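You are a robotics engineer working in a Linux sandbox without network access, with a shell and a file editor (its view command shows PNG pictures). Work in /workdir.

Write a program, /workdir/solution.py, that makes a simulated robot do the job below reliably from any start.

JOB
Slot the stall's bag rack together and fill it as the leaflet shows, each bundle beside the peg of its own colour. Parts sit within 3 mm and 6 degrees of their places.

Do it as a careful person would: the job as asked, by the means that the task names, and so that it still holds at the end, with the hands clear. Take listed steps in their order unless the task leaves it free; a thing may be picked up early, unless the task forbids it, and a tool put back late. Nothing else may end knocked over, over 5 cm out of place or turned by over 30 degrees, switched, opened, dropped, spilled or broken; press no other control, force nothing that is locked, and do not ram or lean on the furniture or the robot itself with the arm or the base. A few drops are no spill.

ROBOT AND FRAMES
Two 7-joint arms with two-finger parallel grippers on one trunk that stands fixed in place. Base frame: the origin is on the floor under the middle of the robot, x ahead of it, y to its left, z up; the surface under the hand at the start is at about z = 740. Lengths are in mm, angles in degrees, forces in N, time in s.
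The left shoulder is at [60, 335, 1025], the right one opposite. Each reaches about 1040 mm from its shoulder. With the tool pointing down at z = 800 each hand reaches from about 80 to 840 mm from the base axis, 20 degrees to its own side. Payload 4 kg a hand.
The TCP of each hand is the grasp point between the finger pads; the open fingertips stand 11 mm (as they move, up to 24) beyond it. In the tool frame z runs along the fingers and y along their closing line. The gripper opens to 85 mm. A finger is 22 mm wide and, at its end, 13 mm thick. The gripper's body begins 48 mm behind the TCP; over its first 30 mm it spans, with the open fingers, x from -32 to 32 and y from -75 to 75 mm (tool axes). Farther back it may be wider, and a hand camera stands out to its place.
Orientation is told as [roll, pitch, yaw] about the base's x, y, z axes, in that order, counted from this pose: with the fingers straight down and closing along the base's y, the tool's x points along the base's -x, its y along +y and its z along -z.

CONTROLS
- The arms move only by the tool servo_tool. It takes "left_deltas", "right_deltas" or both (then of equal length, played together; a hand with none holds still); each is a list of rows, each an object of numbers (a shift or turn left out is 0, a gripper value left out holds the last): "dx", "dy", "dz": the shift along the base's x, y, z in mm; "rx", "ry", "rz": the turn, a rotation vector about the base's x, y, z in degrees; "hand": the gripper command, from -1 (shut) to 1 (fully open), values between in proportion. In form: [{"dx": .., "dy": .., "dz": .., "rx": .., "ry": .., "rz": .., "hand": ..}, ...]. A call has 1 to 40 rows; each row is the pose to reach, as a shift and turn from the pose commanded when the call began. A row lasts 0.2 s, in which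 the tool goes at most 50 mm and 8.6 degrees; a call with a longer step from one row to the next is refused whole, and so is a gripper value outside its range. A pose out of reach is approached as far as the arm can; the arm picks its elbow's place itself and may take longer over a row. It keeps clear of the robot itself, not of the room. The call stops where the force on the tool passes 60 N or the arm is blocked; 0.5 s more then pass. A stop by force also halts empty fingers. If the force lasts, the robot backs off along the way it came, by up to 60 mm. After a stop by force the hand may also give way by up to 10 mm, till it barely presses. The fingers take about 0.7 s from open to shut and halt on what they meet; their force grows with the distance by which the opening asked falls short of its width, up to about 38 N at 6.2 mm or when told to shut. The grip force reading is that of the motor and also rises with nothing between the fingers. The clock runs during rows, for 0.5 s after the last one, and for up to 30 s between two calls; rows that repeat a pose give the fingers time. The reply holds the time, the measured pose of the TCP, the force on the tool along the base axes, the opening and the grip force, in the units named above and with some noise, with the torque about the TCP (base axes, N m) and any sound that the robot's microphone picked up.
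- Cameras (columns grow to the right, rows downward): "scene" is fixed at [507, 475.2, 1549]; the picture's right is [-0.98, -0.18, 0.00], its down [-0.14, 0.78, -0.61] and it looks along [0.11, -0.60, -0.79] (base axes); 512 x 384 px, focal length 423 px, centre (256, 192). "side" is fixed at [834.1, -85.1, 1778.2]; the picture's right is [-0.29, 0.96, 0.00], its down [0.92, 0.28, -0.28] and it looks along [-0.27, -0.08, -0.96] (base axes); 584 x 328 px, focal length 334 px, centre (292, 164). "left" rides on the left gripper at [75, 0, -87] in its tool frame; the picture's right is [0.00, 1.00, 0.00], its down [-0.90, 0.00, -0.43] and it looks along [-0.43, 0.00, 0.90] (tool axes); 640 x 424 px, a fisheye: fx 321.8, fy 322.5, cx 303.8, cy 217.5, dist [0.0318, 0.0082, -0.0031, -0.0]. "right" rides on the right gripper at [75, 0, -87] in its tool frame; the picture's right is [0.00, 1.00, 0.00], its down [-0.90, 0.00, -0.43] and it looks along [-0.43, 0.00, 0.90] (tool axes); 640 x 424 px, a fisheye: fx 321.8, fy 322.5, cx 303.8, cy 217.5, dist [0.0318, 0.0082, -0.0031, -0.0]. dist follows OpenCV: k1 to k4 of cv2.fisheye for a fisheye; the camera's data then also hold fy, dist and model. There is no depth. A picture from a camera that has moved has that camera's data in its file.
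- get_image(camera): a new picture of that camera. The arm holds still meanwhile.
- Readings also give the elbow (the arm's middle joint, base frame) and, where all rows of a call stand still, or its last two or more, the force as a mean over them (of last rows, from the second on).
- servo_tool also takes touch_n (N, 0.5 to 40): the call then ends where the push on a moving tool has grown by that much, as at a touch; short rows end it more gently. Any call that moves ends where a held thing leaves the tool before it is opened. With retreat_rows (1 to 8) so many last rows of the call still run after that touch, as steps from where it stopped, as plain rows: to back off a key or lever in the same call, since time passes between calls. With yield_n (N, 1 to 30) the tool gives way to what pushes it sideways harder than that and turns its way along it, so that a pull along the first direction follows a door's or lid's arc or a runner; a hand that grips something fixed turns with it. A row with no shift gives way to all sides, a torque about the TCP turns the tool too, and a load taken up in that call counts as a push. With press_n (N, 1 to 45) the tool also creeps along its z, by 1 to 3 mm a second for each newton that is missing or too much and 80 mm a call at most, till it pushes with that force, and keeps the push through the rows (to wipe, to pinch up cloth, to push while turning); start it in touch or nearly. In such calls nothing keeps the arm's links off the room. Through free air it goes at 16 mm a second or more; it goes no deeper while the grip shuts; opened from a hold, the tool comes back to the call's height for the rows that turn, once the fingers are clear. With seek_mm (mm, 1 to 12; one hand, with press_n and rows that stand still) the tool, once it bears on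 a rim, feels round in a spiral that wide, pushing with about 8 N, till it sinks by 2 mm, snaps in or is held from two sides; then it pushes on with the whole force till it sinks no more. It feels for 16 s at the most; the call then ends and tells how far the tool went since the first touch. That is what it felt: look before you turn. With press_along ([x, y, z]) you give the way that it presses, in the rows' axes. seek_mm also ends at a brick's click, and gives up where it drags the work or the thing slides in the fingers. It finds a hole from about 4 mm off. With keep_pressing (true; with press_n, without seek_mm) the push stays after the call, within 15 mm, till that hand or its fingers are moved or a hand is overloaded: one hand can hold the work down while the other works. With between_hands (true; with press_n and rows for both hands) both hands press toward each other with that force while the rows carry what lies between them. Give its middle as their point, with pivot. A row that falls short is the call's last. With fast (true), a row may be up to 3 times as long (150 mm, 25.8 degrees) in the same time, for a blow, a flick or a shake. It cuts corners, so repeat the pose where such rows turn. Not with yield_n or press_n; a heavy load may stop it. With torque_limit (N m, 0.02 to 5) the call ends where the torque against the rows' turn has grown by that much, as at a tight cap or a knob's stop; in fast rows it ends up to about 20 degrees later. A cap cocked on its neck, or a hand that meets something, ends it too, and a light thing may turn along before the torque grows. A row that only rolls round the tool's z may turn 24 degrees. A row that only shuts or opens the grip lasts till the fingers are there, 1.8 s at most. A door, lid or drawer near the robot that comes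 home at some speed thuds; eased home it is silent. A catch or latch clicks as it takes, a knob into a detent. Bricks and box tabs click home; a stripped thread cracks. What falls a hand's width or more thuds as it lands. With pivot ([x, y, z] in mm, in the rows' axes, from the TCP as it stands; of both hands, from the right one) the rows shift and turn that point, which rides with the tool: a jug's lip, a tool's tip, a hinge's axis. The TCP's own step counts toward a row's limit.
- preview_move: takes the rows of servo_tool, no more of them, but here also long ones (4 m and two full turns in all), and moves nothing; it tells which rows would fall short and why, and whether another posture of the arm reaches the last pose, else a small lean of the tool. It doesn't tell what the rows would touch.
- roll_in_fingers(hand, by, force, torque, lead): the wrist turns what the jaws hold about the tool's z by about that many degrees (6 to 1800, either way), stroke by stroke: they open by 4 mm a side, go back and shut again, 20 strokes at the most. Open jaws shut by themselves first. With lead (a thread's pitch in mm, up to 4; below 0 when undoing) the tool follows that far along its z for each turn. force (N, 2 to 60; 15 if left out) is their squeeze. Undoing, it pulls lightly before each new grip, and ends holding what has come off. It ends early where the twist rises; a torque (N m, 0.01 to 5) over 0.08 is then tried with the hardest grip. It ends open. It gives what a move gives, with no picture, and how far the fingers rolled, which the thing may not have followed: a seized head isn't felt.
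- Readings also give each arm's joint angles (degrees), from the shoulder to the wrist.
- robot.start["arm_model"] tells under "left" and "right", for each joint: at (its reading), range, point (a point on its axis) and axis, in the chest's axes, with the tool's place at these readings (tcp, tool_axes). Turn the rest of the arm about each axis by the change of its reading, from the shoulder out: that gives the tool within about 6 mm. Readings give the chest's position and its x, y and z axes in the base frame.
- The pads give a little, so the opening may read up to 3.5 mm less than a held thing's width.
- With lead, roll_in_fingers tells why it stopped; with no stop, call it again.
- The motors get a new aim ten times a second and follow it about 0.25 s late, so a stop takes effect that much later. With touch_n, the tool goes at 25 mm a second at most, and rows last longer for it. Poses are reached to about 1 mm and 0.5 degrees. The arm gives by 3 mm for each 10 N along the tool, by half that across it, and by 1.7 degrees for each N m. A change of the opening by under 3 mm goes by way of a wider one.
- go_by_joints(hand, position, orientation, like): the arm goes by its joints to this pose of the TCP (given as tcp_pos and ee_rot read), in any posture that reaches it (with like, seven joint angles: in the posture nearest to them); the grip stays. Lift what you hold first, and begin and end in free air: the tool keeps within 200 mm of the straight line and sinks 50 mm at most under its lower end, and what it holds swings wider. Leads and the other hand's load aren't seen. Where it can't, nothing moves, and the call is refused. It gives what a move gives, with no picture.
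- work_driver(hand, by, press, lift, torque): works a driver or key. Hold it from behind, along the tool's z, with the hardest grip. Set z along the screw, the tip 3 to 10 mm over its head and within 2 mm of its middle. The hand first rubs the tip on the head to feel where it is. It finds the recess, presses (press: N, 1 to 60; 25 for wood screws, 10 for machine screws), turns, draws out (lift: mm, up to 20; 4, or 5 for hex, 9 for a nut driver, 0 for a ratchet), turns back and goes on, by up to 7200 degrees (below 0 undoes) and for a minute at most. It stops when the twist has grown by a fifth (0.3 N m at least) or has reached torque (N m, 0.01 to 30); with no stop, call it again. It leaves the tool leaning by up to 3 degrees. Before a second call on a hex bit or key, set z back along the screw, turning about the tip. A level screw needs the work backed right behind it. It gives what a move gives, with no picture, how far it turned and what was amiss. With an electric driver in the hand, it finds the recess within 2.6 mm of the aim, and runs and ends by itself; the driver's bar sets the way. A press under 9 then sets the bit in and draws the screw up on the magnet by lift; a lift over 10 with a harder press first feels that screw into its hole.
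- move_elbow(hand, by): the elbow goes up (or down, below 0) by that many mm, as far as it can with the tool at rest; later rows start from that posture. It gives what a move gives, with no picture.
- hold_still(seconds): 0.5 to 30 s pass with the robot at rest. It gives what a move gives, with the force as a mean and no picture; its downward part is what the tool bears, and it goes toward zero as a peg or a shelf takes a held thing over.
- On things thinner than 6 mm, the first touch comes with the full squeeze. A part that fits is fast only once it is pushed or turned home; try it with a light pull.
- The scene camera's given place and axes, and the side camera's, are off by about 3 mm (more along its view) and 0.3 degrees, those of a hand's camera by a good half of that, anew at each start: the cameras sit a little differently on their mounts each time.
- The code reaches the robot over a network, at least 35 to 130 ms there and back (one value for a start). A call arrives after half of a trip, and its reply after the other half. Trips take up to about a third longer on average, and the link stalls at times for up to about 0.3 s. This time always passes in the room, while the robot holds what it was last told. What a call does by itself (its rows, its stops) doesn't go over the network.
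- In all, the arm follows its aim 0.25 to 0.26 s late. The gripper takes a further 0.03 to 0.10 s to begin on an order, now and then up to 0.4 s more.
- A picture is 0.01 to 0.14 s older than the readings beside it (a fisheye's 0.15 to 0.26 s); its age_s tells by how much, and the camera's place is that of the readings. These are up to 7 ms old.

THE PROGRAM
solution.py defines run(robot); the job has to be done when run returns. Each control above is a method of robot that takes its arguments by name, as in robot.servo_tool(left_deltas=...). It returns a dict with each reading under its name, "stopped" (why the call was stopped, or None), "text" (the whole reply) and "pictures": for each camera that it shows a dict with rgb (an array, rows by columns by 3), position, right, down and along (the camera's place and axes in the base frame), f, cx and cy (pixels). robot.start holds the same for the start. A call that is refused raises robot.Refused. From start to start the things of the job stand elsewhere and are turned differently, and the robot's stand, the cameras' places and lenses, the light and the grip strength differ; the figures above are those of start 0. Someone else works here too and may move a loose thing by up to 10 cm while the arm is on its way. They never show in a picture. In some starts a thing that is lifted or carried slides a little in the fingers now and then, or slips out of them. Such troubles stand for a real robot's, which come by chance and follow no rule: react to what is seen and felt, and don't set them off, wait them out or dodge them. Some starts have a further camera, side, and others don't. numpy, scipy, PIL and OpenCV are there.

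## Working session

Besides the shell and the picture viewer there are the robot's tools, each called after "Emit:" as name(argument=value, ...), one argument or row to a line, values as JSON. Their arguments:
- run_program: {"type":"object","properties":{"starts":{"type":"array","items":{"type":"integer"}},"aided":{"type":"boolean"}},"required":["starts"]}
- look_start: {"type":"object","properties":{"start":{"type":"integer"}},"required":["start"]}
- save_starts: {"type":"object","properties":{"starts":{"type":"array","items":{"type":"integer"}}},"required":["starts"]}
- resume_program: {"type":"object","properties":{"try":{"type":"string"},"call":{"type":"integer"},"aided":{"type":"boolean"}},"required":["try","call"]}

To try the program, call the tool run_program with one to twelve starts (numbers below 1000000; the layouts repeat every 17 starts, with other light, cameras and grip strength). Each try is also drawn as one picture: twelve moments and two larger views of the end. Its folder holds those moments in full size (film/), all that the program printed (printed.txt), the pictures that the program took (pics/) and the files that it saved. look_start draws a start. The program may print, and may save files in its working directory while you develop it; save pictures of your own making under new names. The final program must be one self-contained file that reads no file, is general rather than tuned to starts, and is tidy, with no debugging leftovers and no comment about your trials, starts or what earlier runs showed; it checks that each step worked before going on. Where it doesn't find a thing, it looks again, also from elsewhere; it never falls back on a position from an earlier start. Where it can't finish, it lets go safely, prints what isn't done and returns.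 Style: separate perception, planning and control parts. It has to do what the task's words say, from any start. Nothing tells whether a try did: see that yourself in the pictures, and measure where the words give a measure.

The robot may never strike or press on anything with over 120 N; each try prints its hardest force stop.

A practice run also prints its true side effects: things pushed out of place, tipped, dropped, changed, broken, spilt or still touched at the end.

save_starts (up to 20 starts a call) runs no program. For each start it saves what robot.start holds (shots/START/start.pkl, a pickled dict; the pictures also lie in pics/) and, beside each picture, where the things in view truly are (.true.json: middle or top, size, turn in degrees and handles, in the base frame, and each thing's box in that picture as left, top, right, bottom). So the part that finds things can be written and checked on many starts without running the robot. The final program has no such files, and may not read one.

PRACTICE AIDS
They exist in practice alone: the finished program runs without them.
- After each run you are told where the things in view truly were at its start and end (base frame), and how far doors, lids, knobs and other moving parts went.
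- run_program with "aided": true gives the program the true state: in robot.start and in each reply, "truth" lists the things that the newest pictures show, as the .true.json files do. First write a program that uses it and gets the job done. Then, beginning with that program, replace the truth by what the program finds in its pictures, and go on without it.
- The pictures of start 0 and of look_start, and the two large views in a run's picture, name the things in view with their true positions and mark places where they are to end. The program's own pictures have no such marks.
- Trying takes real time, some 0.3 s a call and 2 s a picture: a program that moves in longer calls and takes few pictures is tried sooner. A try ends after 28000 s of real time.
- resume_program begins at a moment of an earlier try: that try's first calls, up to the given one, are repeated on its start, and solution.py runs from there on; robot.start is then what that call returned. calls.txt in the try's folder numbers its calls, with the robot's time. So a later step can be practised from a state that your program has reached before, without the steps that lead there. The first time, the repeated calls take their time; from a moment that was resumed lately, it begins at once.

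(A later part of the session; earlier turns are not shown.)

```bash
cd /workdir && wc -l src/*.py && cat src/00_head.py src/10_geom.py src/20_shapes.py src/30_vision.py
```

```text
   17 src/00_head.py
  143 src/10_geom.py
  176 src/20_shapes.py
  221 src/30_vision.py
  281 src/35_find.py
  129 src/40_scene.py
  122 src/45_observe.py
  105 src/50_reach.py
  333 src/55_plan.py
  111 src/60_control.py
  286 src/70_job.py
 1924 total
"""Assemble the stall's bag rack as its leaflet shows, and fill it.

The leaflet's steps: two slotted sides into the base's grooves, five cross walls onto them, four pegs into
the base, two posts, the sign into the posts, and each bundle beside the peg of its colour.

Lengths are in mm and angles in degrees; a pose is a 4 x 4 matrix in the robot's base frame.
"""
import copy
import itertools
from dataclasses import dataclass
from functools import cached_property

import cv2
import numpy as np
from scipy import ndimage
from scipy.spatial.transform import Rotation


# ======================================================================================================
# Geometry
# ======================================================================================================

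X, Y, Z = np.eye(3)


def shift(x=0.0, y=0.0, z=0.0):
    pose = np.eye(4)
    pose[:3, 3] = x, y, z
    return pose


def turn(axis, degrees=1.0):
    pose = np.eye(4)
    pose[:3, :3] = Rotation.from_rotvec(np.multiply(axis, degrees), degrees=True).as_matrix()
    return pose


def twist(six):
    return shift(*six[:3]) @ turn(six[3:])


def untwist(pose):
    return np.r_[pose[:3, 3], Rotation.from_matrix(pose[:3, :3]).as_rotvec(degrees=True)]


def level(x, y, z, yaw=0.0):
    return shift(x, y, z) @ turn(Z, yaw)


def inv(pose):
    return np.linalg.inv(pose)


def apply(pose, points):
    return np.asarray(points, float) @ np.swapaxes(pose[..., :3, :3], -1, -2) + (
        pose[:3, 3] if pose.ndim == 2 else pose[..., None, :3, 3])


def place_of(pose):
    return pose[..., :3, 3]


def yaw_of(pose):
    return float(np.degrees(np.arctan2(pose[1, 0], pose[0, 0])))


def length(vectors):
    return np.linalg.norm(vectors, axis=-1)


def unit(vectors):
    return vectors / np.maximum(length(vectors), 1e-9)[..., None]


def angle(a, b):
    return np.degrees(np.arccos(np.clip(np.sum(unit(a) * unit(b), -1), -1, 1)))


def wrap(degrees):
    return (degrees + 180.0) % 360.0 - 180.0


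def distance(a, b):
    return float(length(place_of(a) - place_of(b)))


def swing(a, b):
    """The shortest turn that takes direction a to direction b, as a rotation vector."""
    return unit(np.cross(a, b)) * angle(a, b)


class Boxes:
    """A set of oriented boxes, for clearances and lines of sight."""

    def __init__(self, poses=(), halves=()):
        self.poses = np.reshape(poses, (-1, 4, 4)).astype(float)
        self.halves = np.reshape(halves, (-1, 3)).astype(float)

    @classmethod
    def spanning(cls, *spans):
        """Boxes given as (x0, x1, y0, y1, z0, z1)."""
        spans = np.reshape(spans, (-1, 3, 2))
        return cls([shift(*s.mean(1)) for s in spans], abs(spans[..., 1] - spans[..., 0]) / 2)

    @classmethod
    def bar(cls, a, b, half):
        return cls([shift(*(a + b) / 2) @ turn(swing(Z, b - a))], [(half, half, length(b - a) / 2 + half)])

    def __add__(self, other):
        return Boxes(np.concatenate([self.poses, other.poses]), np.concatenate([self.halves, other.halves]))

    def at(self, pose):
        return Boxes(pose @ self.poses, self.halves)

    def near(self, point, reach):
        keep = self.distances(point[None])[0] < reach
        return Boxes(self.poses[keep], self.halves[keep])

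    def grown(self, by):
        return Boxes(self.poses, np.maximum(self.halves + by, 0.05))

    def corners(self):
        signs = np.array(list(itertools.product((-1, 1), repeat=3)))
        return apply(self.poses, signs * self.halves[:, None]).reshape(-1, 3)

    def local(self, points):
        """Points in every box's own axes: points by boxes by 3."""
        axes = self.poses[:, :3, :3]
        turned = points @ axes.transpose(1, 0, 2).reshape(3, -1)
        return turned.reshape(len(points), len(axes), 3) - np.einsum('bi,bij->bj', place_of(self.poses), axes)

    def distances(self, points):
        return length(np.maximum(abs(self.local(points)) - self.halves, 0))

    def hide(self, eye, points):
        """Which of the points cannot be seen from the eye."""
        start = self.local(eye[None])
        ray = self.local(points) - start
        ray = np.where(abs(ray) < 1e-9, 1e-9, ray)
        a, b = (-self.halves - start) / ray, (self.halves - start) / ray
        enter, leave = np.minimum(a, b).max(2), np.maximum(a, b).min(2)
        return ((enter < leave) & (enter < 1) & (enter > 0)).any(1)

    def gaps(self, poses, others, limit=25.0):
        """Clearance from the other boxes, up to limit, with this set carried to each of the poses."""
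        mine = (poses[:, None] @ self.poses).reshape(-1, 4, 4)
        halves = np.tile(self.halves, (len(poses), 1))
        extent = (abs(mine[:, :3, :3]) @ halves[..., None])[:, None, :, 0] + limit
        extent = extent + (abs(others.poses[:, :3, :3]) @ others.halves[..., None])[..., 0]
        i, j = np.nonzero((abs(place_of(mine)[:, None] - place_of(others.poses)) < extent).all(2))
        axes_a, axes_b = mine[i, :3, :3].transpose(0, 2, 1), others.poses[j, :3, :3].transpose(0, 2, 1)
        crossed = unit(np.cross(axes_a[:, :, None], axes_b[:, None]).reshape(-1, 9, 3) + 1e-7 * axes_a[:, :1])
        axes = np.concatenate([axes_a, axes_b, crossed], 1)
        apart = abs(axes @ (place_of(others.poses[j]) - place_of(mine[i]))[..., None])
        apart -= abs(axes @ mine[i, :3, :3]) @ halves[i, :, None]
        apart -= abs(axes @ others.poses[j, :3, :3]) @ others.halves[j, :, None]
        result = np.full(len(poses), limit)
        np.minimum.at(result, i // len(self.halves), apart[..., 0].max(1, initial=-1e9))
        return result


# ======================================================================================================
# The kit and the gripper
# ======================================================================================================

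def segment(a, b, spacing=8.0):
    """Samples along a straight edge: rows of a point and the edge's direction."""
    a, b = np.asarray(a, float), np.asarray(b, float)
    count = max(2, int(round(length(b - a) / spacing)))
    inset = min(0.35, 2.0 / length(b - a))
    along = np.linspace(inset, 1 - inset, count)[:, None]
    return np.hstack([a + along * (b - a), np.tile(unit(b - a), (count, 1))])


def loop(corners, spacing=8.0):
    return np.vstack([segment(a, b, spacing) for a, b in zip(corners, np.roll(corners, -1, 0))])


def rectangle(x0, x1, y0, y1, z, spacing=8.0):
    return loop([(x0, y0, z), (x1, y0, z), (x1, y1, z), (x0, y1, z)], spacing)


def circle(x, y, z, radius, count=10):
    a = np.arange(count) * 2 * np.pi / count
    return np.c_[x + radius * np.cos(a), y + radius * np.sin(a), z + 0 * a, -np.sin(a), np.cos(a), 0 * a]


def prism(outline, thickness, spacing=8.0):
    """The edges of an outline in the x-z plane that is extruded along y."""
    half = thickness / 2
    faces = [loop([(x, y, z) for x, z in outline], spacing) for y in (-half, half)]
    return np.vstack(faces + [segment((x, -half, z), (x, half, z), 1.5 + thickness / 12) for x, z in outline])


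def notched(width, height, slots=(), slot_width=6.4, depth=0.0):
    """A plate's outline with slots cut from its top edge (depth > 0) or its bottom edge (depth < 0)."""
    w, h = width / 2, height / 2 * (-1 if depth < 0 else 1)
    outline = [(w, h), (w, -h), (-w, -h), (-w, h)]
    for x in slots:
        x0, x1 = x - slot_width / 2, x + slot_width / 2
        outline += [(x0, h), (x0, h - depth), (x1, h - depth), (x1, h)]
    return outline


class Shape:
    """A thing's model: the boxes that it fills and the edges that it shows."""

    def __init__(self, name, boxes, lines):
        self.name, self.boxes, self.lines = name, boxes, lines
        corners = boxes.corners()
        self.size = corners.max(0) - corners.min(0)

    def edges(self, eye):
        """The edge samples that the thing itself leaves in sight of an eye, given in its own frame."""
        return self.lines[~self.boxes.grown(-0.4).hide(eye, self.lines[:, :3])]


class PegShape(Shape):
    """A round head on a stem; the origin is the middle of the head and the stem points along -z."""
    RADIUS, HALF, STEM_RADIUS, TIP = 9.5, 10.0, 4.0, -24.0

    def __init__(self):
        boxes = Boxes.spanning((-8.5, 8.5, -8.5, 8.5, -self.HALF, self.HALF), (-4, 4, -4, 4, self.TIP, -self.HALF))
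        super().__init__('peg', boxes, np.zeros((0, 6)))
        self.size = np.array([19.0, 19.0, 34.0])

    def edges(self, eye):
        head = self.outline(eye, self.RADIUS, -self.HALF, self.HALF, 1.0)
        stem = self.outline(eye, self.STEM_RADIUS, self.TIP, -self.HALF, 0.5)
        ray = eye - stem[:, :3]
        sight = stem[:, None, :3] + np.linspace(1, 30, 20)[:, None] * unit(ray)[:, None]
        hidden = ((length(sight[..., :2]) < self.RADIUS + 0.5) & (abs(sight[..., 2]) < self.HALF)).any(1)
        return np.vstack([head, stem[~hidden & (stem[:, 2] < -self.HALF - 1)]])

    @staticmethod
    def outline(eye, radius, low, high, bevel):
        toward = np.arctan2(eye[1], eye[0])
        spread = np.arccos(min(1.0, radius / max(length(eye[:2]), 1e-6)))
        rows = []
        for z, outward in ((low, -1), (high, 1)):
            rim = circle(0, 0, z - outward * bevel * 0.4, radius - bevel * 0.4, int(radius * 3))
            facing = rim[:, :2] @ eye[:2] > radius ** 2
            rows.append(rim[facing != ((eye[2] - z) * outward > 0)])
        if spread > 0.3:
            for a in (toward - spread, toward + spread):
                x, y = radius * np.cos(a), radius * np.sin(a)
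                rows.append(segment((x, y, low), (x, y, high), 3.0))
        return np.vstack(rows)


def plate(name, width, thickness, height, **slots):
    boxes = Boxes([np.eye(4)], [(width / 2, thickness / 2, height / 2)])
    return Shape(name, boxes, prism(notched(width, height, **slots), thickness))


COLOURS = ('red', 'green', 'purple', 'orange')        # from the sign's end to the front, as on the leaflet
# Paints, by hue, least saturation and how far brightness makes up for saturation (see tones_of).
PAINTS = {'red': (10, 0.45, 0), 'green': (-147, 0.3, 0), 'purple': (68, 0.33, 0), 'orange': (-54, 0.54, 0.7),
          'teal': (172, 0.22, 0), 'wood': (-52, 0.13, 0)}
WALL_Y = (96.0, 48.0, 0.0, -48.0, -96.0)
BAY_Y = (72.0, 24.0, -24.0, -72.0)
GROOVE_X, PEG_X, POST_X, POST_Y = 88.5, 122.0, 60.0, 132.0
BASE_HEIGHT, BAR_HEIGHT, SOCKET_DEPTH, SIGN_SLOT = 22.0, 20.0, 14.0, 26.0
TABLE, STAND_FLOOR = 740.0, 6.0
WORKSPACE = (180, 980, -700, 560)
BAR_HOLES = (-130.0, -78.0, -26.0, 26.0)
BAR_POSTS = (78.0, 130.0)

SIDE = plate('side', 228, 6, 68, slots=WALL_Y[::-1], slot_width=7.0, depth=27.0)
WALL = plate('wall', 208, 6, 64, slots=(-GROOVE_X, GROOVE_X), depth=-27.0)
SIGN = plate('sign', 200, 4, 70)
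POST = plate('post', 16, 16, 140)
POST.lines = np.vstack([POST.lines] + [segment((-8, y, 70), (8, y, 70), 4.0) for y in (-2.6, 2.6)])
BUNDLE = plate('bundle', 163, 34, 103)
BUNDLE.lines = np.vstack([BUNDLE.lines] + [segment((x, -17, 51.5), (x, 17, 51.5), 3.0) for x in (-15, 15)])
PEG = PegShape()

# The rack's frame lies on the base's top face, midway between the grooves: x toward the pegs, y toward the sign.
BASE_OUTLINE = (-107.75, 138.25, -126.0, 152.0)
BASE = Shape('base', Boxes.spanning((*BASE_OUTLINE, -BASE_HEIGHT, 0)), np.vstack(
    [rectangle(*BASE_OUTLINE, 0, 16.0)]
    + [rectangle(x - 3.2, x + 3.2, -114.2, 114.2, 0, 10.0) for x in (-GROOVE_X, GROOVE_X)]
    + [rectangle(x - 8.2, x + 8.2, POST_Y - 8.2, POST_Y + 8.2, 0, 4.0) for x in (-POST_X, POST_X)]
    + [circle(PEG_X, y, 0, 4.2) for y in BAY_Y]))
# The bar in which the pegs and posts are kept; its frame lies on its top face with x toward the posts.
BAR = Shape('bar', Boxes.spanning((-154, 154, -20, 20, -BAR_HEIGHT, 0)), np.vstack(
    [rectangle(-154, 154, -20, 20, 0, 14.0)] + [segment((x, -18, 0), (x, 18, 0), 2.5) for x in (-154, 154)]
    + [circle(x, 0, 0, 4.2) for x in BAR_HOLES]))

# The plates' stand; its frame lies on the table, with x along the plates.
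STAND = Shape('stand', Boxes.spanning((-76, 76, -165, 165, 0, 20)), np.zeros((0, 6)))
# The leaflet's board; its frame lies midway on its foot, with z up the board and x out of its back.
LEAFLET = Shape('leaflet', Boxes.spanning((0, 4, -210, 210, 0, 300)),
                loop([(0, -210, 0), (0, 210, 0), (0, 210, 300), (0, -210, 300)], 14.0))
LEAFLET_LEAN = 30.0

# The edges of the open finger pads in the tool frame, by which a hand's camera is located on its mount.
PADS = Shape('pads', Boxes.spanning((0, 1, 0, 1, -301, -300)), np.vstack([
    segment(np.multiply(a, (1, side, 1)), np.multiply(b, (1, side, 1)), spacing)
    for side in (-1, 1) for a, b, spacing in (
        ((11, 42.9, -24), (11, 42.9, 8), 3), ((11, 49.6, -24), (11, 49.6, 8), 3),
        ((11, 42.9, 10.2), (11, 49.6, 10.2), 1.2), ((11, 42.9, -26.7), (11, 49.6, -26.7), 1.2),
        ((9, 42.6, 10.2), (-8, 42.6, 10.2), 2), ((-10.1, 42.6, -22), (-10.1, 42.6, 6), 3))]))
CAMERA_MOUNT = shift(75, 0, -87) @ turn(Y, -25.5) @ turn(Z, 90)
DOWN = turn(Y, 180)                                   # the tool's axes with the fingers straight down


def finger_reach(width):
    """How far the fingertips stand beyond the TCP at an opening."""
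    return float(np.interp(width, (0, 20, 35, 47, 65, 85), (24.0, 23.6, 22.5, 21.0, 17.3, 11.0)))


def sliding_freedoms(grip):
    """Which of a held part's six freedoms the pads leave open, given its pose in the tool frame."""
    closing = abs(grip[1, :3]) > 0.7
    return np.r_[~closing, closing]


def gripper_boxes(width):
    """The hand at an opening, in the tool frame."""
    y, tip = width / 2, finger_reach(width)
    pairs = [(-11, 11, y, y + 13, tip - 45, tip),                      # finger
             (-13, 13, y + 3, y + 32, tip - 57, tip - 43),             # its lever
             (-19.5, 19.5, min(y + 3, 6), y + 17, -60, tip - 45),      # inner link
             (-15, 15, 57, 75, -95, -36),                              # outer link
             (-30, 30, 20, 40, -100, -62)]
    mirrored = [(x0, x1, -y1, -y0, z0, z1) for x0, x1, y0, y1, z0, z1 in pairs]
    return Boxes.spanning(*pairs, *mirrored,
                          (-30, 30, -24, 24, -100, -49),               # palm
                          (-15, 15, -57, 57, -95, -72),
                          (-38, 38, -38, 38, -310, -100),              # wrist
                          (-54, -29, -17, 17, -122, -82),
                          (38, 99, -16, 16, -128, -90),                # camera
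                          (63, 90, -16, 16, -90, -83),
                          (35, 82, -46, 46, -180, -128))


# ======================================================================================================
# Perception: pictures and model fitting
# ======================================================================================================

def sample(image, pixels):
    """Bilinear look-up at any array of (column, row) pairs."""
    flat = pixels.reshape(-1, 2).astype(np.float32)
    padded = np.pad(flat, ((0, -len(flat) % 1024 + 1024), (0, 0))).reshape(-1, 1024, 2)
    values = cv2.remap(image, padded, None, cv2.INTER_LINEAR, borderMode=cv2.BORDER_REPLICATE)
    return values.reshape(-1, *image.shape[2:])[:len(flat)].reshape(pixels.shape[:-1] + image.shape[2:])


def tones_of(rgb):
    """Log red over green, log blue over green and log brightness, each counted from the table's."""
    logs = np.log(cv2.GaussianBlur(rgb, (0, 0), 0.7) + 8)
    tones = np.dstack([logs[..., 0] - logs[..., 1], logs[..., 2] - logs[..., 1], logs.max(2)])
    few, table = tones[::4, ::4].reshape(-1, 3), np.array([0.08, -0.17, 5.15])
    for reach in (0.16, 0.09):
        near = (length(few[:, :2] - table[:2]) < reach) & (abs(few[:, 2] - table[2]) < 0.45)
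        if near.mean() > 0.04:
            table = np.median(few[near], 0)
    tones[..., 2] += 0.2 * ramp(rgb.max(2), 245, 253)                  # clipped pixels are brighter than they read
    return (tones - table).astype(np.float32)


def ramp(values, zero, one):
    return np.clip((values - zero) / (one - zero), 0, 1).astype(np.float32)


def paint_in(tones, colour, faint=False):
    """How likely tones are to show a paint; faint also accepts it mixed with white."""
    hue, least, gloss = PAINTS[colour]
    off_hue = abs(wrap(np.degrees(np.arctan2(tones[..., 1], tones[..., 0])) - hue))
    saturation = length(tones[..., :2])
    vivid = ramp(saturation + gloss * tones[..., 2], least - 0.07, least + 0.07)
    if faint:
        vivid = ramp(saturation, 0.07, 0.15) * ramp(tones[..., 2], -0.15, 0.05)
    return ramp(off_hue, 32, 22) * vivid * ramp(tones[..., 2], -1.6, -1.3)


class Shot:
    """One picture, with its camera and the parts of the robot that stand in its way."""

    def __init__(self, picture, robot_boxes=Boxes(), pose=None):
        self.rgb = np.asarray(picture['rgb'], np.float32)
        self.focal = np.array([picture['f'], picture.get('fy', picture['f'])], float)
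        self.centre = np.array([picture['cx'], picture['cy']], float)
        self.fisheye = np.array(picture['dist'], float) if picture.get('model') == 'fisheye' else None
        if pose is None:
            axes = np.stack([picture['right'], picture['down'], picture['along']], 1)
            pose = shift(*picture['position']) @ turn(Rotation.from_matrix(axes).as_rotvec(degrees=True))
        self.pose = pose
        apart = robot_boxes.distances(self.eye[None])[0] > 12
        self.robot_boxes = Boxes(robot_boxes.poses[apart], robot_boxes.halves[apart])
        tone = cv2.GaussianBlur(np.log(self.rgb + 40), (0, 0), 0.6)
        gx, gy = (cv2.Sobel(tone, cv2.CV_32F, dx, 1 - dx, scale=0.125) for dx in (1, 0))
        self.gradient = np.dstack([gx, gy]).reshape(*tone.shape[:2], 2, 3)
        self.tensor = np.dstack([(gx * gx).sum(2), (gx * gy).sum(2), (gy * gy).sum(2)])
        self.tones, self.paints = tones_of(self.rgb), {}

    @property
    def eye(self):
        return place_of(self.pose)

    def moved(self, by):
        shot = copy.copy(self)
        shot.pose, shot.robot_boxes = by @ self.pose, self.robot_boxes.at(by)
        return shot

    def project(self, points):
        """Pixels of points in the base frame, and whether they lie within the picture."""
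        local = (points - self.eye) @ self.pose[:3, :3]
        across, depth = length(local[..., :2]), local[..., 2]
        if self.fisheye is None:
            scale = 1 / np.maximum(depth, 1e-3)
        else:
            theta = np.arctan2(across, depth)
            k, t = self.fisheye, theta * theta
            scale = theta * (1 + t * (k[0] + t * (k[1] + t * (k[2] + t * k[3])))) / np.maximum(across, 1e-9)
        pixels = self.centre + self.focal * local[..., :2] * scale[..., None]
        size = np.array(self.rgb.shape[1::-1])
        return pixels, ((pixels > 3) & (pixels < size - 4)).all(-1) & (depth > 0.5 * across)

    def rays(self, pixels):
        """Directions in the base frame of the rays through pixels."""
        flat = (np.asarray(pixels, float) - self.centre) / self.focal
        radius = length(flat)[..., None]
        if self.fisheye is None:
            theta = np.arctan(radius)
        else:
            angles = np.linspace(0, 1.3, 200)
            theta = np.interp(radius, angles * np.polyval([*self.fisheye[::-1], 1], angles ** 2), angles)
        return np.concatenate([unit(flat) * np.sin(theta), np.cos(theta)], -1) @ self.pose[:3, :3].T

    def covered(self, boxes):
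        """A mask of the pixels on which the boxes lie."""
        mask = np.zeros(self.rgb.shape[:2], np.uint8)
        corners = boxes.corners().reshape(-1, 8, 3)
        shares = np.linspace(0, 1, 7)[:, None, None, None]
        ends = [corners[:, [a for a in range(8) for bit in (1, 2, 4) if not a & bit]],
                corners[:, [a | bit for a in range(8) for bit in (1, 2, 4) if not a & bit]]]
        for points in np.moveaxis(ends[0] + shares * (ends[1] - ends[0]), 0, 1).reshape(len(corners), 84, 3):
            points = points[angle(points - self.eye, self.pose[:3, 2]) < 76]
            if len(points) > 2:
                cv2.fillConvexPoly(mask, cv2.convexHull(np.round(self.project(points)[0]).astype(np.int32)), 1)
        return mask > 0

    @cached_property
    def masked(self):
        return self.covered(self.robot_boxes)

    def paint(self, colour):
        if colour not in self.paints:
            self.paints[colour] = paint_in(self.tones, colour)
        return self.paints[colour]

    def sees(self, points, blockers=Boxes()):
        return self.project(points)[1] & ~(self.robot_boxes + blockers).hide(self.eye, points)

    def edge_normals(self, points, directions):
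        pixels, inside = self.project(points)
        along = unit(self.project(points + 0.2 * directions)[0] - pixels)
        return pixels, np.stack([-along[..., 1], along[..., 0]], -1), inside

    def edge_strength(self, pixels, normals):
        """How clearly the picture shows an edge across the normals, from 0 to 1."""
        xx, xy, yy = np.moveaxis(sample(self.tensor, pixels), -1, 0)
        nx, ny = normals[..., 0], normals[..., 1]
        across = np.maximum(xx * nx * nx + 2 * xy * nx * ny + yy * ny * ny, 0)
        clear = np.maximum(np.sqrt(across) - 1.5 * np.sqrt(np.maximum(xx + yy - across, 0)), 0)
        return clear ** 2 / (clear ** 2 + 0.04 ** 2)

    def nearest_edges(self, pixels, normals, reach):
        """Offsets along the normals to the likeliest edges within reach (pixels), and their strengths."""
        steps = np.arange(-reach - 0.5, reach + 0.6, 0.5)
        spots = pixels[:, None] + steps[:, None] * normals[:, None]
        slope = sum(sample(np.ascontiguousarray(self.gradient[:, :, k]), spots) * normals[:, k, None, None]
                    for k in (0, 1))
        slope = length(slope)
        before, here, after = slope[:, :-2], slope[:, 1:-1], slope[:, 2:]
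        strength = self.edge_strength(spots[:, 1:-1], normals[:, None]) * ((here >= before) & (here > after))
        rows = np.arange(len(pixels))
        best = np.argmax(strength * here ** 0.3 * np.exp(-(steps[1:-1] / reach) ** 2), 1)
        a, b, c = before[rows, best], here[rows, best], after[rows, best]
        return steps[1 + best] + 0.25 * (a - c) / np.minimum(a - 2 * b + c, -1e-9), strength[rows, best]


@dataclass
class Match:
    """A fitted pose; support is the share of the edges in sight that the pictures confirm."""
    pose: np.ndarray
    support: float
    count: int

    def holds(self, support=0.45, count=12):
        return self.support >= support and self.count >= count


def edges_in_sight(shape, pose, shot, blockers):
    """The edge samples that a shot can show, thinned out where they are foreshortened."""
    eye = apply(inv(pose), shot.eye)
    lines = shape.edges(eye)
    breadth = np.minimum(1.4 * length(np.cross(unit(lines[:, :3] - eye), lines[:, 3:])), 1)
    lines = lines[(np.diff(np.floor(np.cumsum(np.r_[0.5, breadth]))) > 0) & (breadth > 0.35)]
    return lines[shot.sees(apply(pose, lines[:, :3]), blockers)]


def edge_scores(shape, poses, shots, blockers=Boxes(), most=120):
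    """Mean edge strength for each of many poses that lie close to the first of them."""
    total, count = np.zeros(len(poses)), np.full(len(poses), 4.0)
    for shot in shots:
        lines = edges_in_sight(shape, poses[0], shot, blockers)
        lines = lines[::len(lines) // most + 1]
        directions = lines[:, 3:] @ poses[:, :3, :3].transpose(0, 2, 1)
        pixels, normals, inside = shot.edge_normals(apply(poses, lines[:, :3]), directions)
        total += (shot.edge_strength(pixels, normals) * inside).sum(1)
        count += inside.sum(1)
    return total / count


def sweep(shape, pose, shots, spans, steps, blockers=Boxes(), pivot=(0, 0, 0)):
    """The best pose on a grid of shifts and of turns about a pivot (six spans and steps, in the thing's own axes)."""
    axes = [np.arange(-(span // step), span // step + 1) * step for span, step in zip(spans, steps)]
    grid = np.array(sorted(itertools.product(*axes), key=lambda six: sum(map(abs, six))), float)
    moves = np.tile(np.eye(4), (len(grid), 1, 1))
    moves[:, :3, 3], moves[:, :3, :3] = grid[:, :3], Rotation.from_rotvec(grid[:, 3:], degrees=True).as_matrix()
    moves = shift(*pivot) @ moves @ inv(shift(*pivot))
    scores = edge_scores(shape, pose @ moves, shots, blockers)
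    return pose @ moves[np.argmax(scores - 0.012 * length(grid / np.maximum(spans, 1e-9)))]


def fit(shape, pose, shots, slack, blockers=Boxes(), reaches=(4, 3, 2, 1.5), prior=None):
    """Pull a model's edges onto the pictures' edges; slack is how far each of its six freedoms may stray."""
    prior = pose if prior is None else prior
    stiffness = 1 / np.maximum(slack, 1e-4) ** 2
    support, count = 0.0, 0
    for reach in reaches:
        rows, offsets, strengths = [], [], []
        for shot in shots:
            lines = edges_in_sight(shape, pose, shot, blockers)
            if len(lines):
                pixels, normals, _ = shot.edge_normals(apply(pose, lines[:, :3]), lines[:, 3:] @ pose[:3, :3].T)
                nudged = np.array([pose @ twist(six) for six in 0.01 * np.eye(6)])
                rows.append(np.sum((shot.project(apply(nudged, lines[:, :3]))[0] - pixels) * normals, 2).T / 0.01)
                offset, strength = shot.nearest_edges(pixels, normals, reach)
                offsets.append(offset)
                strengths.append(strength)
        if not rows:
            break
        rows, offsets, strengths = np.vstack(rows), np.concatenate(offsets), np.concatenate(strengths)
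        strayed, step = untwist(inv(prior) @ pose), np.zeros(6)
        for _ in range(6):
            weights = strengths / (1 + ((offsets - rows @ step) / (0.4 * reach)) ** 2) ** 2
            step = np.linalg.solve(rows.T @ (rows * weights[:, None]) + np.diag(stiffness),
                                   rows.T @ (weights * offsets) - stiffness * strayed)
        pose = pose @ twist(step)
        count = len(offsets)
        support = float(np.mean((strengths > 0.2) & (abs(offsets - rows @ step) < 1.3)))
    return Match(pose, support, count)
```

```bash
cd /workdir && cat src/35_find.py src/40_scene.py
```

```text
def camera_mount(picture, tool):
    """Where the hand's camera sits in the tool frame, from the open finger pads in its picture."""
    shot = Shot(picture, pose=tool @ CAMERA_MOUNT)
    pose = sweep(PADS, tool, [shot], (4.5, 4.5, 4.5, 0, 0, 0), (0.5, 0.5, 0.75, 1, 1, 1))
    match = fit(PADS, pose, [shot], np.array([4, 4, 4, 0.4, 0.4, 0.4]), reaches=(3, 2, 1.5), prior=tool)
    return inv(match.pose) @ shot.pose if match.holds(0.4) else None


class Plan:
    """A level grid over part of the table, onto which pictures are projected as if seen from straight above."""

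    def __init__(self, area, z, cell):
        x0, x1, y0, y1 = area
        self.cell, self.z = cell, z
        self.points = np.stack(np.meshgrid(np.arange(x0, x1, cell), np.arange(y0, y1, cell), [z]), -1)[:, :, 0]

    def blend(self, shots, layer, blockers=Boxes()):
        """The mean over the shots of an image that is made from each, leaving out what the blockers cover."""
        total, seen = 0.0, 0.3
        for shot in shots:
            pixels, inside = shot.project(self.points)
            weight = inside * (1 - sample(np.float32(shot.masked | shot.covered(blockers)), pixels))
            total, seen = total + weight * sample(layer(shot), pixels), seen + weight
        return (total / seen).astype(np.float32)

    def search(self, images, score, yaws, count, apart):
        """The level poses at which a score peaks.

        The score is given one function for each image, which takes a rectangle in the sought thing's axes as
        (x, y, half length, half width) and returns the image's mean over it for every place of the thing.
        """
        rows, columns = self.points.shape[:2]
        side = int(np.hypot(rows, columns)) + 2

        def means_of(image):
            def mean(x, y, half_x, half_y):
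                size = [2 * int(round(half / self.cell - 0.5)) + 1 for half in (half_x, half_y)]
                return np.roll(cv2.blur(image, size), (-round(y / self.cell), -round(x / self.cell)), (0, 1))
            return mean

        scores = []
        for yaw in yaws:
            warp = cv2.getRotationMatrix2D((columns / 2, rows / 2), float(yaw), 1.0)
            warp[:, 2] += (side - columns) / 2, (side - rows) / 2
            turned = score(*(means_of(cv2.warpAffine(image, warp, (side, side))) for image in images))
            scores.append(cv2.warpAffine(turned, warp, (columns, rows), flags=cv2.INTER_LINEAR | cv2.WARP_INVERSE_MAP))
        scores = np.array(scores)
        best = scores.max(0)
        found = []
        for _ in range(count):
            cell = np.unravel_index(best.argmax(), best.shape)
            found.append(level(*self.points[cell], yaws[scores[(..., *cell)].argmax()]))
            best[(abs(apply(inv(found[-1]), self.points)[..., :2]) < apart).all(-1)] = -np.inf
        return found


def area_round(pose, half_x, half_y=None):
    x, y, _ = place_of(pose)
    half_y = half_y or half_x
    return x - half_x, x + half_x, y - half_y, y + half_y


def dark_lines(shot):
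    """How much darker each pixel is than its surroundings, for grooves and holes."""
    red = cv2.GaussianBlur(shot.rgb[..., 0], (0, 0), 0.5) + 10
    size = 2 * int(7 * shot.focal[0] / (shot.eye[2] - TABLE) + 1.5) + 1
    return np.clip(1 - red / cv2.morphologyEx(red, cv2.MORPH_CLOSE, np.ones((size, size), np.uint8)), 0, 0.4)


def settle(shape, pose, shots, blockers=Boxes(), span=6.0):
    """Fit a thing that stands level, from a pose that is some mm and a few degrees off."""
    pose = sweep(shape, pose, shots, (span, span, 0, 0, 0, 3), (span / 4, span / 4, 1, 1, 1, 1), blockers)
    return fit(shape, pose, shots, np.array([span, span, 0.3, 0, 0, 3]), blockers, (3, 2, 1.5))


def best_of(matches, support, count=12):
    return max((match for match in matches if match.holds(support, count)), key=lambda match: match.support,
               default=None)


def find_base(shots, area, blockers=Boxes()):
    """The rack's frame, from the base's dark grooves and holes."""
    def score(dark):
        holes = sum(dark(x, POST_Y, 7, 7) for x in (-POST_X, POST_X)) + sum(dark(PEG_X, y, 4, 4) for y in BAY_Y)
        return (np.minimum(dark(-GROOVE_X, 0, 3, 112), dark(GROOVE_X, 0, 3, 112)) + 0.12 * holes
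                - dark(0, 0, 75, 110) - 0.7 * dark(PEG_X, 0, 14, 120))

    plan = Plan(area, TABLE + BASE_HEIGHT, 3.0)
    poses = plan.search([plan.blend(shots, dark_lines)], score, np.arange(0, 360, 2.0), 2, 12)
    return best_of((settle(BASE, pose, shots, blockers, 8.0) for pose in poses), 0.4, 60)


def find_bar(shots, area, blockers):
    """The bar, as a strip of wood with bare table around it; its x points to the end with the posts."""
    def score(wood):
        return (wood(0, 0, 152, 17) - 0.6 * np.maximum(wood(0, -29, 150, 5), wood(0, 29, 150, 5))
                - 0.05 * (wood(-163, 0, 7, 16) + wood(163, 0, 7, 16)))

    def posts_seen(pose):
        return sum(edge_scores(POST, post_in_bar(pose, x)[None], shots, blockers)[0] for x in BAR_POSTS)

    plan = Plan(area, TABLE + BAR_HEIGHT, 3.0)
    wood = plan.blend(shots, lambda shot: ramp(shot.tones[..., 0], 0.04, 0.12) * ramp(shot.tones[..., 2], -0.9, -0.6),
                      blockers)
    poses = plan.search([wood], score, np.arange(0, 180, 2.0), 3, 12)
    match = best_of((settle(BAR, pose, shots, blockers, 8.0) for pose in poses), 0.3, 40)
    return match and settle(BAR, max(match.pose, match.pose @ turn(Z, 180), key=posts_seen), shots, blockers, 2.0)


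def post_in_bar(bar, x):
    return bar @ level(x, 0, POST.size[2] / 2 - SOCKET_DEPTH, 90)


def find_leaflet(shots, rack):
    """The leaflet's board, as a tall white sheet behind the base."""
    x, y, _ = place_of(rack)
    grid = np.array(list(itertools.product(np.arange(130, 400, 12), np.arange(-380, 380, 15), np.arange(-30, 31, 5))))
    poses = np.tile(shift(x, y, TABLE + 4), (len(grid), 1, 1))
    poses[:, :2, 3] += grid[:, :2]
    poses[:, :3, :3] = Rotation.from_euler('ZY', np.c_[grid[:, 2], np.full(len(grid), LEAFLET_LEAN)], True).as_matrix()
    rim = LEAFLET.lines[::3]
    outward = np.cross(rim[:, 3:], X)
    scores = 0.0
    for shot in shots:
        paper = shot.tones[..., 2] + 2 * shot.tones[..., 1] - 2 * length(shot.tones[..., :2] - (0, 0.1))
        paper = cv2.GaussianBlur(cv2.morphologyEx(paper, cv2.MORPH_CLOSE, np.ones((5, 5), np.uint8)), (0, 0), 1.5)
        (inner, seen), (outer, _) = (shot.project(apply(poses, rim[:, :3] + k * outward)) for k in (-12, 12))
        scores = scores + (np.clip(sample(paper, inner) - sample(paper, outer), -0.25, 0.25) * seen).mean(1)
    pose = sweep(LEAFLET, poses[np.argmax(scores)], shots, (9, 12, 0, 0, 0, 3), (3, 3, 1, 1, 1, 1))
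    return best_of([fit(LEAFLET, pose, shots, np.array([10, 10, 5, 1, 2, 3]))], 0.45, 40)


def find_upright_bundle(colour, shots, area, blockers):
    """A bundle that stands on its long edge, from the band across its tinted top."""
    def score(band, tint):
        return (band(0, 0, 14, 16) - 0.25 * (band(-21, 0, 4, 15) + band(21, 0, 4, 15))
                + np.minimum(tint(-49, 0, 32, 15), tint(49, 0, 32, 15))
                - 0.25 * (tint(0, -25, 80, 4) + tint(0, 25, 80, 4)) - 0.1 * (tint(-89, 0, 4, 15) + tint(89, 0, 4, 15)))

    plan = Plan(area, TABLE + BUNDLE.size[2], 3.0)
    band = plan.blend(shots, lambda shot: shot.paint(colour))
    tint = plan.blend(shots, lambda shot: paint_in(cv2.GaussianBlur(shot.tones, (0, 0), 2.0), colour, faint=True))
    pose, = plan.search([band, tint], score, np.arange(0, 180, 4.0), 1, 60)
    return best_of([settle(BUNDLE, pose @ shift(z=-BUNDLE.size[2] / 2), shots, blockers)], 0.3, 40)


def find_stored_plates(shape, colour, count, shots, area, blockers, yaws=np.arange(0, 180, 2.0)):
    """Plates that stand on edge in their stand, from the bright lines of their top edges."""
    def score(lines):
        half = shape.size[0] / 2
        return (lines(0, 0, half, 3) - 0.7 * np.maximum(lines(0, -8, half, 3), lines(0, 8, half, 3))
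                - 0.1 * (lines(-half - 6, 0, 5, 3) + lines(half + 6, 0, 5, 3)))

    def bright(shot):
        others = np.maximum(shot.paint('orange'), shot.covered(blockers)) if colour == 'wood' else 0
        return (shot.paint(colour) * (1 - others) * np.exp(shot.tones[..., 2])).astype(np.float32)

    plan = Plan(area, TABLE + STAND_FLOOR + shape.size[2], 2.0)
    poses = plan.search([plan.blend(shots, bright)], score, yaws, count, (200, 24))
    poses = [pose @ shift(z=-shape.size[2] / 2) for pose in poses]
    neighbours = [shape.boxes.at(pose) for pose in poses]
    matches = [settle(shape, pose, shots, sum(neighbours[:i] + neighbours[i + 1:], blockers))
               for i, pose in enumerate(poses)]
    return [match for match in matches if match.holds(0.4, 30)]


def table_map(shots, known):
    """Points of the table, each with its distance from the table's edge and from anything unknown."""
    def bare(shot):
        return ramp(length(shot.tones[..., :2]), 0.13, 0.09) * ramp(abs(shot.tones[..., 2] + 0.12), 0.45, 0.35)

    plan = Plan(WORKSPACE, TABLE, 5.0)
    points = plan.points.reshape(-1, 3)
    taken = (known.distances(points + Z).min(1) < 12).reshape(plan.points.shape[:2])
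    free = cv2.medianBlur(np.uint8((plan.blend(shots, bare, known) > 0.55) | taken), 5)
    return points, ndimage.distance_transform_edt(np.pad(free, 1))[1:-1, 1:-1].ravel() * plan.cell


class PegView:
    """The rays that pass close by a place, each with the likelihood that it shows a peg's colour."""

    def __init__(self, colour, centre, shots, blockers, lookalikes):
        grid = np.stack(np.meshgrid(*[np.arange(-34, 35, 2.0)] * 2), -1).reshape(-1, 2)
        grid = grid[length(grid) < 33]
        self.blockers, self.eyes, rows = blockers, [shot.eye for shot in shots], []
        for index, shot in enumerate(shots):
            points = apply(shift(*centre) @ turn(swing(Z, shot.eye - centre)), np.c_[grid, 0 * grid[:, 0]])
            points = points[shot.sees(points + 8 * unit(shot.eye - points), blockers.grown(1.0))]
            pixels = shot.project(points)[0]
            clear = sample(np.float32(shot.covered(lookalikes)), pixels) < 0.1
            rows.append(np.c_[points, unit(points - shot.eye), sample(shot.paint(colour), pixels),
                              np.full(len(points), index)][clear])
        rows = np.vstack(rows)
        self.points, self.rays, self.paint, self.shot = rows[:, :3], rows[:, 3:6], rows[:, 6], rows[:, 7].astype(int)

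    def outline(self, middle, axis, radius, half):
        """The signed distance of each ray from the outline of a cylinder."""
        offset = self.points - middle
        cosine = self.rays @ axis
        sine = np.sqrt(np.maximum(1 - cosine ** 2, 1e-6))
        depth = np.sum(offset * self.rays, 1)
        along = (offset @ axis - depth * cosine) / sine
        across = np.sqrt(np.maximum(np.sum(offset ** 2, 1) - depth ** 2 - along ** 2, 1e-6))
        beyond, short = abs(along) - half * sine, radius * abs(cosine) + 0.2
        u, v = np.maximum(beyond, 0) / short, across / radius
        k = np.hypot(u, v)
        return np.maximum((k - 1) * k / np.hypot(u / short, v / radius), beyond - short)

    def silhouette(self, pose, stems, blur):
        axis, middle = pose[:3, 2], place_of(pose)
        head = self.outline(middle, axis, PEG.RADIUS, PEG.HALF)
        stem = self.outline(middle + axis * (PEG.TIP - PEG.HALF) / 2, axis, PEG.STEM_RADIUS, (-PEG.TIP - PEG.HALF) / 2)
        return np.clip(0.5 - np.minimum(head, np.where(stems, stem, np.inf)) / blur, 0, 1)

    def fit(self, pose, slack, blurs=(7, 6, 5, 4, 2.5, 2.5)):
        """Match the peg's outline to its colour; slack is how far it may shift, and turn about its x and y."""
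        prior, stiffness = pose, 1 / np.maximum(slack, 1e-3) ** 2

        def moved(five):
            return shift(*five[:3]) @ prior @ turn([*five[3:], 0])

        five, overlap = np.zeros(5), 0.0
        for blur in blurs:
            stem = apply(moved(five), [(0, 0, PEG.TIP + 6)])
            stems = np.array([not self.blockers.grown(-1.0).hide(eye, stem)[0] for eye in self.eyes])[self.shot]
            drawn = self.silhouette(moved(five), stems, blur)
            rows = np.array([self.silhouette(moved(five + step), stems, blur) - drawn for step in 0.3 * np.eye(5)]) / 0.3
            five = five + np.linalg.solve(rows @ rows.T + np.diag(stiffness), rows @ (self.paint - drawn) - stiffness * five)
            overlap = 2 * drawn @ self.paint / (drawn @ drawn + self.paint @ self.paint + 1e-6)
        return Match(moved(five), float(overlap), int(drawn @ self.paint))


def peg_pose(middle, axis):
    """A peg's pose with its y level, so that fingers from above close along it."""
    heading = np.degrees(np.arctan2(axis[1], axis[0])) if abs(axis[2]) < 0.999 else 0.0
    return level(*middle, heading) @ turn(Y, angle(Z, axis))


def find_peg(colour, shots, area, blockers, lookalikes):
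    """A peg in any pose, from the blobs of its colour that the pictures agree on."""
    heights = TABLE + np.arange(10, 100, 5.0)
    spots, layers = [], []
    for shot in shots:
        paint = shot.paint(colour) * ~shot.covered(lookalikes)
        scale = shot.focal[0] / (shot.eye[2] - TABLE)
        layers.append(cv2.GaussianBlur(paint, (0, 0), 4 * scale))
        _, _, stats, middles = cv2.connectedComponentsWithStats(np.uint8(layers[-1] > 0.45))
        for ray in shot.rays(middles[1:][stats[1:, cv2.CC_STAT_AREA] > 30 * scale ** 2]):
            spots.extend(shot.eye + ray * ((heights - shot.eye[2]) / ray[2])[:, None])
    spots = np.array([spot for spot in spots if area[0] < spot[0] < area[1] and area[2] < spot[1] < area[3]])
    if not len(spots):
        return None
    votes = sum(shot.sees(spots, blockers) * (sample(layer, shot.project(spots)[0]) - 0.3)
                for shot, layer in zip(shots, layers))
    votes = votes - 0.004 * (spots[:, 2] - TABLE) - 10 * (blockers.distances(spots).min(1, initial=99) < 3)
    return resting_peg(colour, spots[np.argmax(votes)], shots, blockers, lookalikes)


def resting_peg(colour, spot, shots, blockers, lookalikes):
    """The pose of the peg near a spot: standing, lying or on its head if one of these fits, or else leaning."""
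    view = PegView(colour, spot, shots, blockers, lookalikes)
    column = np.c_[np.tile(spot[:2], (130, 1)), TABLE + np.arange(130)]
    filled = blockers.grown(np.array([2, 2, 0])).distances(column).min(1, initial=9) < 0.5
    guesses = [(Z, TABLE - PEG.TIP)]
    for floor in [TABLE, *column[:-1, 2][filled[:-1] & ~filled[1:]]]:
        guesses += [(turn(Z, heading)[:3, 0], floor + PEG.RADIUS) for heading in range(0, 360, 45)]
        guesses += [(-Z, floor + PEG.HALF)] + [(Z, floor + PEG.HALF), (Z, floor - PEG.TIP)] * int(floor > TABLE)
    ray = unit(sum(unit(eye - spot) for eye in view.eyes))
    matches = [view.fit(peg_pose(spot + ray * (z - spot[2]) / ray[2], axis), (8, 8, 0, 20 * (axis[2] == 0), 0))
               for axis, z in guesses]

    def merit(match):
        underside = place_of(match.pose) - 8 * Z
        return match.support - 0.05 * (match.pose[2, 2] < -0.5) - (blockers.distances(underside[None]).min() == 0)

    stable = max(matches, key=merit)
    leaning = max((view.fit(stable.pose @ turn(lean), (6, 6, 4, 20, 20)) for lean in (30 * X, -30 * X, 30 * Y, -30 * Y)),
                  key=lambda match: match.support)
    best = leaning if leaning.support > stable.support + 0.05 and 20 < angle(Z, leaning.pose[:3, 2]) < 160 else stable
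    return best_of([Match(peg_pose(place_of(best.pose), best.pose[:3, 2]), best.support, best.count)], 0.65, 40)


# ======================================================================================================
# What is known about the table
# ======================================================================================================

@dataclass(eq=False)
class Place:
    """A place for a part, in one of the scene's frames."""
    frame: str
    local: np.ndarray
    depth: float = 0.0                # how far the part sinks in between other things
    snug: bool = False                # a peg's hole, which takes a firm grip from straight above


@dataclass(eq=False)
class Part:
    shape: Shape
    colour: str
    place: Place = None               # None while it is held or lost
    seat: Place = None                # the seat in the rack that it fills
    held: bool = False

    def __str__(self):
        return f'{self.colour} {self.shape.name}' if self.shape in (PEG, BUNDLE) else self.shape.name


def seats_for(part):
    """The seats in the rack that a part may fill."""
    def seat(x, y, foot, depth):
        middle = -PEG.TIP if part.shape is PEG else part.shape.size[2] / 2
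        return Place('rack', level(x, y, foot + middle, 90 * (part.shape is SIDE)), depth, part.shape is PEG)

    if part.shape is SIDE:
        return [seat(x, 0, -SOCKET_DEPTH, SOCKET_DEPTH) for x in (GROOVE_X, -GROOVE_X)]
    if part.shape is WALL:
        return [seat(0, y, 0, SIDE.size[2] - SOCKET_DEPTH) for y in WALL_Y]
    if part.shape is POST:
        return [seat(x, POST_Y, -SOCKET_DEPTH, SOCKET_DEPTH) for x in (-POST_X, POST_X)]
    if part.shape is SIGN:
        return [seat(0, POST_Y, POST.size[2] - SOCKET_DEPTH - SIGN_SLOT, SIGN_SLOT)]
    y = BAY_Y[COLOURS.index(part.colour)]
    return [seat(PEG_X, y, -SOCKET_DEPTH, SOCKET_DEPTH) if part.shape is PEG else seat(0, y, 0, WALL.size[2])]


class Scene:
    FIXTURES = {'rack': BASE, 'bar': BAR, 'stand': STAND, 'leaflet': LEAFLET}

    def __init__(self):
        self.frames = {'table': np.eye(4)}
        self.parts = ([Part(SIDE, 'teal') for _ in range(2)] + [Part(WALL, 'wood') for _ in WALL_Y]
                      + [Part(PEG, colour) for colour in COLOURS] + [Part(POST, 'wood') for _ in range(2)]
                      + [Part(SIGN, 'orange')] + [Part(BUNDLE, colour) for colour in COLOURS])
        self.slots = []
        self.table = np.zeros((0, 3)), np.zeros(0)

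    def all(self, shape):
        return [part for part in self.parts if part.shape is shape]

    def missing(self, shape):
        return [part for part in self.all(shape) if not part.place and not part.held]

    def due(self):
        """The parts that the leaflet's present step still asks for."""
        waiting = [part for part in self.parts if not part.seat]
        return [part for part in waiting if part.shape is waiting[0].shape]

    def on_rack(self, part):
        x, y, _ = apply(inv(self.frames['rack']), place_of(self.pose(part.place))) if part.place else (np.inf,) * 3
        return BASE_OUTLINE[0] < x < BASE_OUTLINE[1] and BASE_OUTLINE[2] < y < BASE_OUTLINE[3]

    def plates(self):
        return [part for part in self.parts if part.shape in (SIDE, WALL, SIGN)]

    def pose(self, place):
        return self.frames[place.frame] @ place.local

    def place_at(self, shape, pose):
        """A pose as a place: in the frame of the fixture in which the part stands, if there is one."""
        foot = apply(pose, [(0, 0, PEG.TIP + 2 if shape is PEG else 2 - shape.size[2] / 2)])
        for name in ('rack', 'bar', 'stand'):
            if name in self.frames and self.FIXTURES[name].boxes.at(self.frames[name]).distances(foot).min() == 0:
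                return Place(name, inv(self.frames[name]) @ pose, SOCKET_DEPTH)
        return Place('table', pose)

    def forget_loose(self):
        for part in self.parts:
            part.place = part.seat
        for name in ('bar', 'stand'):
            self.frames.pop(name, None)

    def fast(self, name):
        """The parts that stand in a fixture without play."""
        return [part for part in self.parts if name == 'rack' and part.seat and part.shape in (SIDE, WALL, POST)]

    def model(self, name):
        """A fixture together with the parts that stand fast in it, as one shape."""
        boxes, lines = self.FIXTURES[name].boxes, [self.FIXTURES[name].lines]
        for part in self.fast(name):
            local = part.seat.local
            boxes = boxes + part.shape.boxes.at(local)
            lines.append(np.c_[apply(local, part.shape.lines[:, :3]), part.shape.lines[:, 3:] @ local[:3, :3].T])
        return Shape(name, boxes, np.vstack(lines))

    def boxes(self, without=()):
        """Everything on the table but some parts, or fixtures given by name."""
        things = [shape.boxes.at(self.frames[name]) for name, shape in self.FIXTURES.items()
                  if name in self.frames and name not in without]
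        things += [part.shape.boxes.at(self.pose(part.place)) for part in self.parts
                   if part.place and part not in without]
        return sum(things, Boxes())

    def obstacles(self, without=()):
        """What a hand has to keep clear of; it may come very near to the surfaces that parts rest on."""
        floors = Boxes.spanning((0, 1500, -1500, 1500, TABLE - 100, TABLE)) + self.boxes([*self.parts, 'leaflet'])
        return floors.at(shift(z=-1.5)) + self.boxes([*without, 'rack', 'bar', 'stand'])

    def lookalikes(self, peg):
        """The things that show a peg's colour too."""
        others = [part for part in self.parts if part is peg or part.colour != peg.colour]
        return self.boxes([*others, 'rack', 'bar', 'stand']).grown(2.5)

    def vacant(self, places):
        taken = self.boxes(self.FIXTURES)
        return [place for place in places if place.frame in self.frames and taken.distances(place_of(self.pose(place))[None]).min(initial=99) > 5]

    def open_seats(self, part):
        taken = [other.seat.local for other in self.parts if other.seat and other is not part]
        return [seat for seat in seats_for(part) if all(distance(seat.local, local) > 1 for local in taken)]
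```

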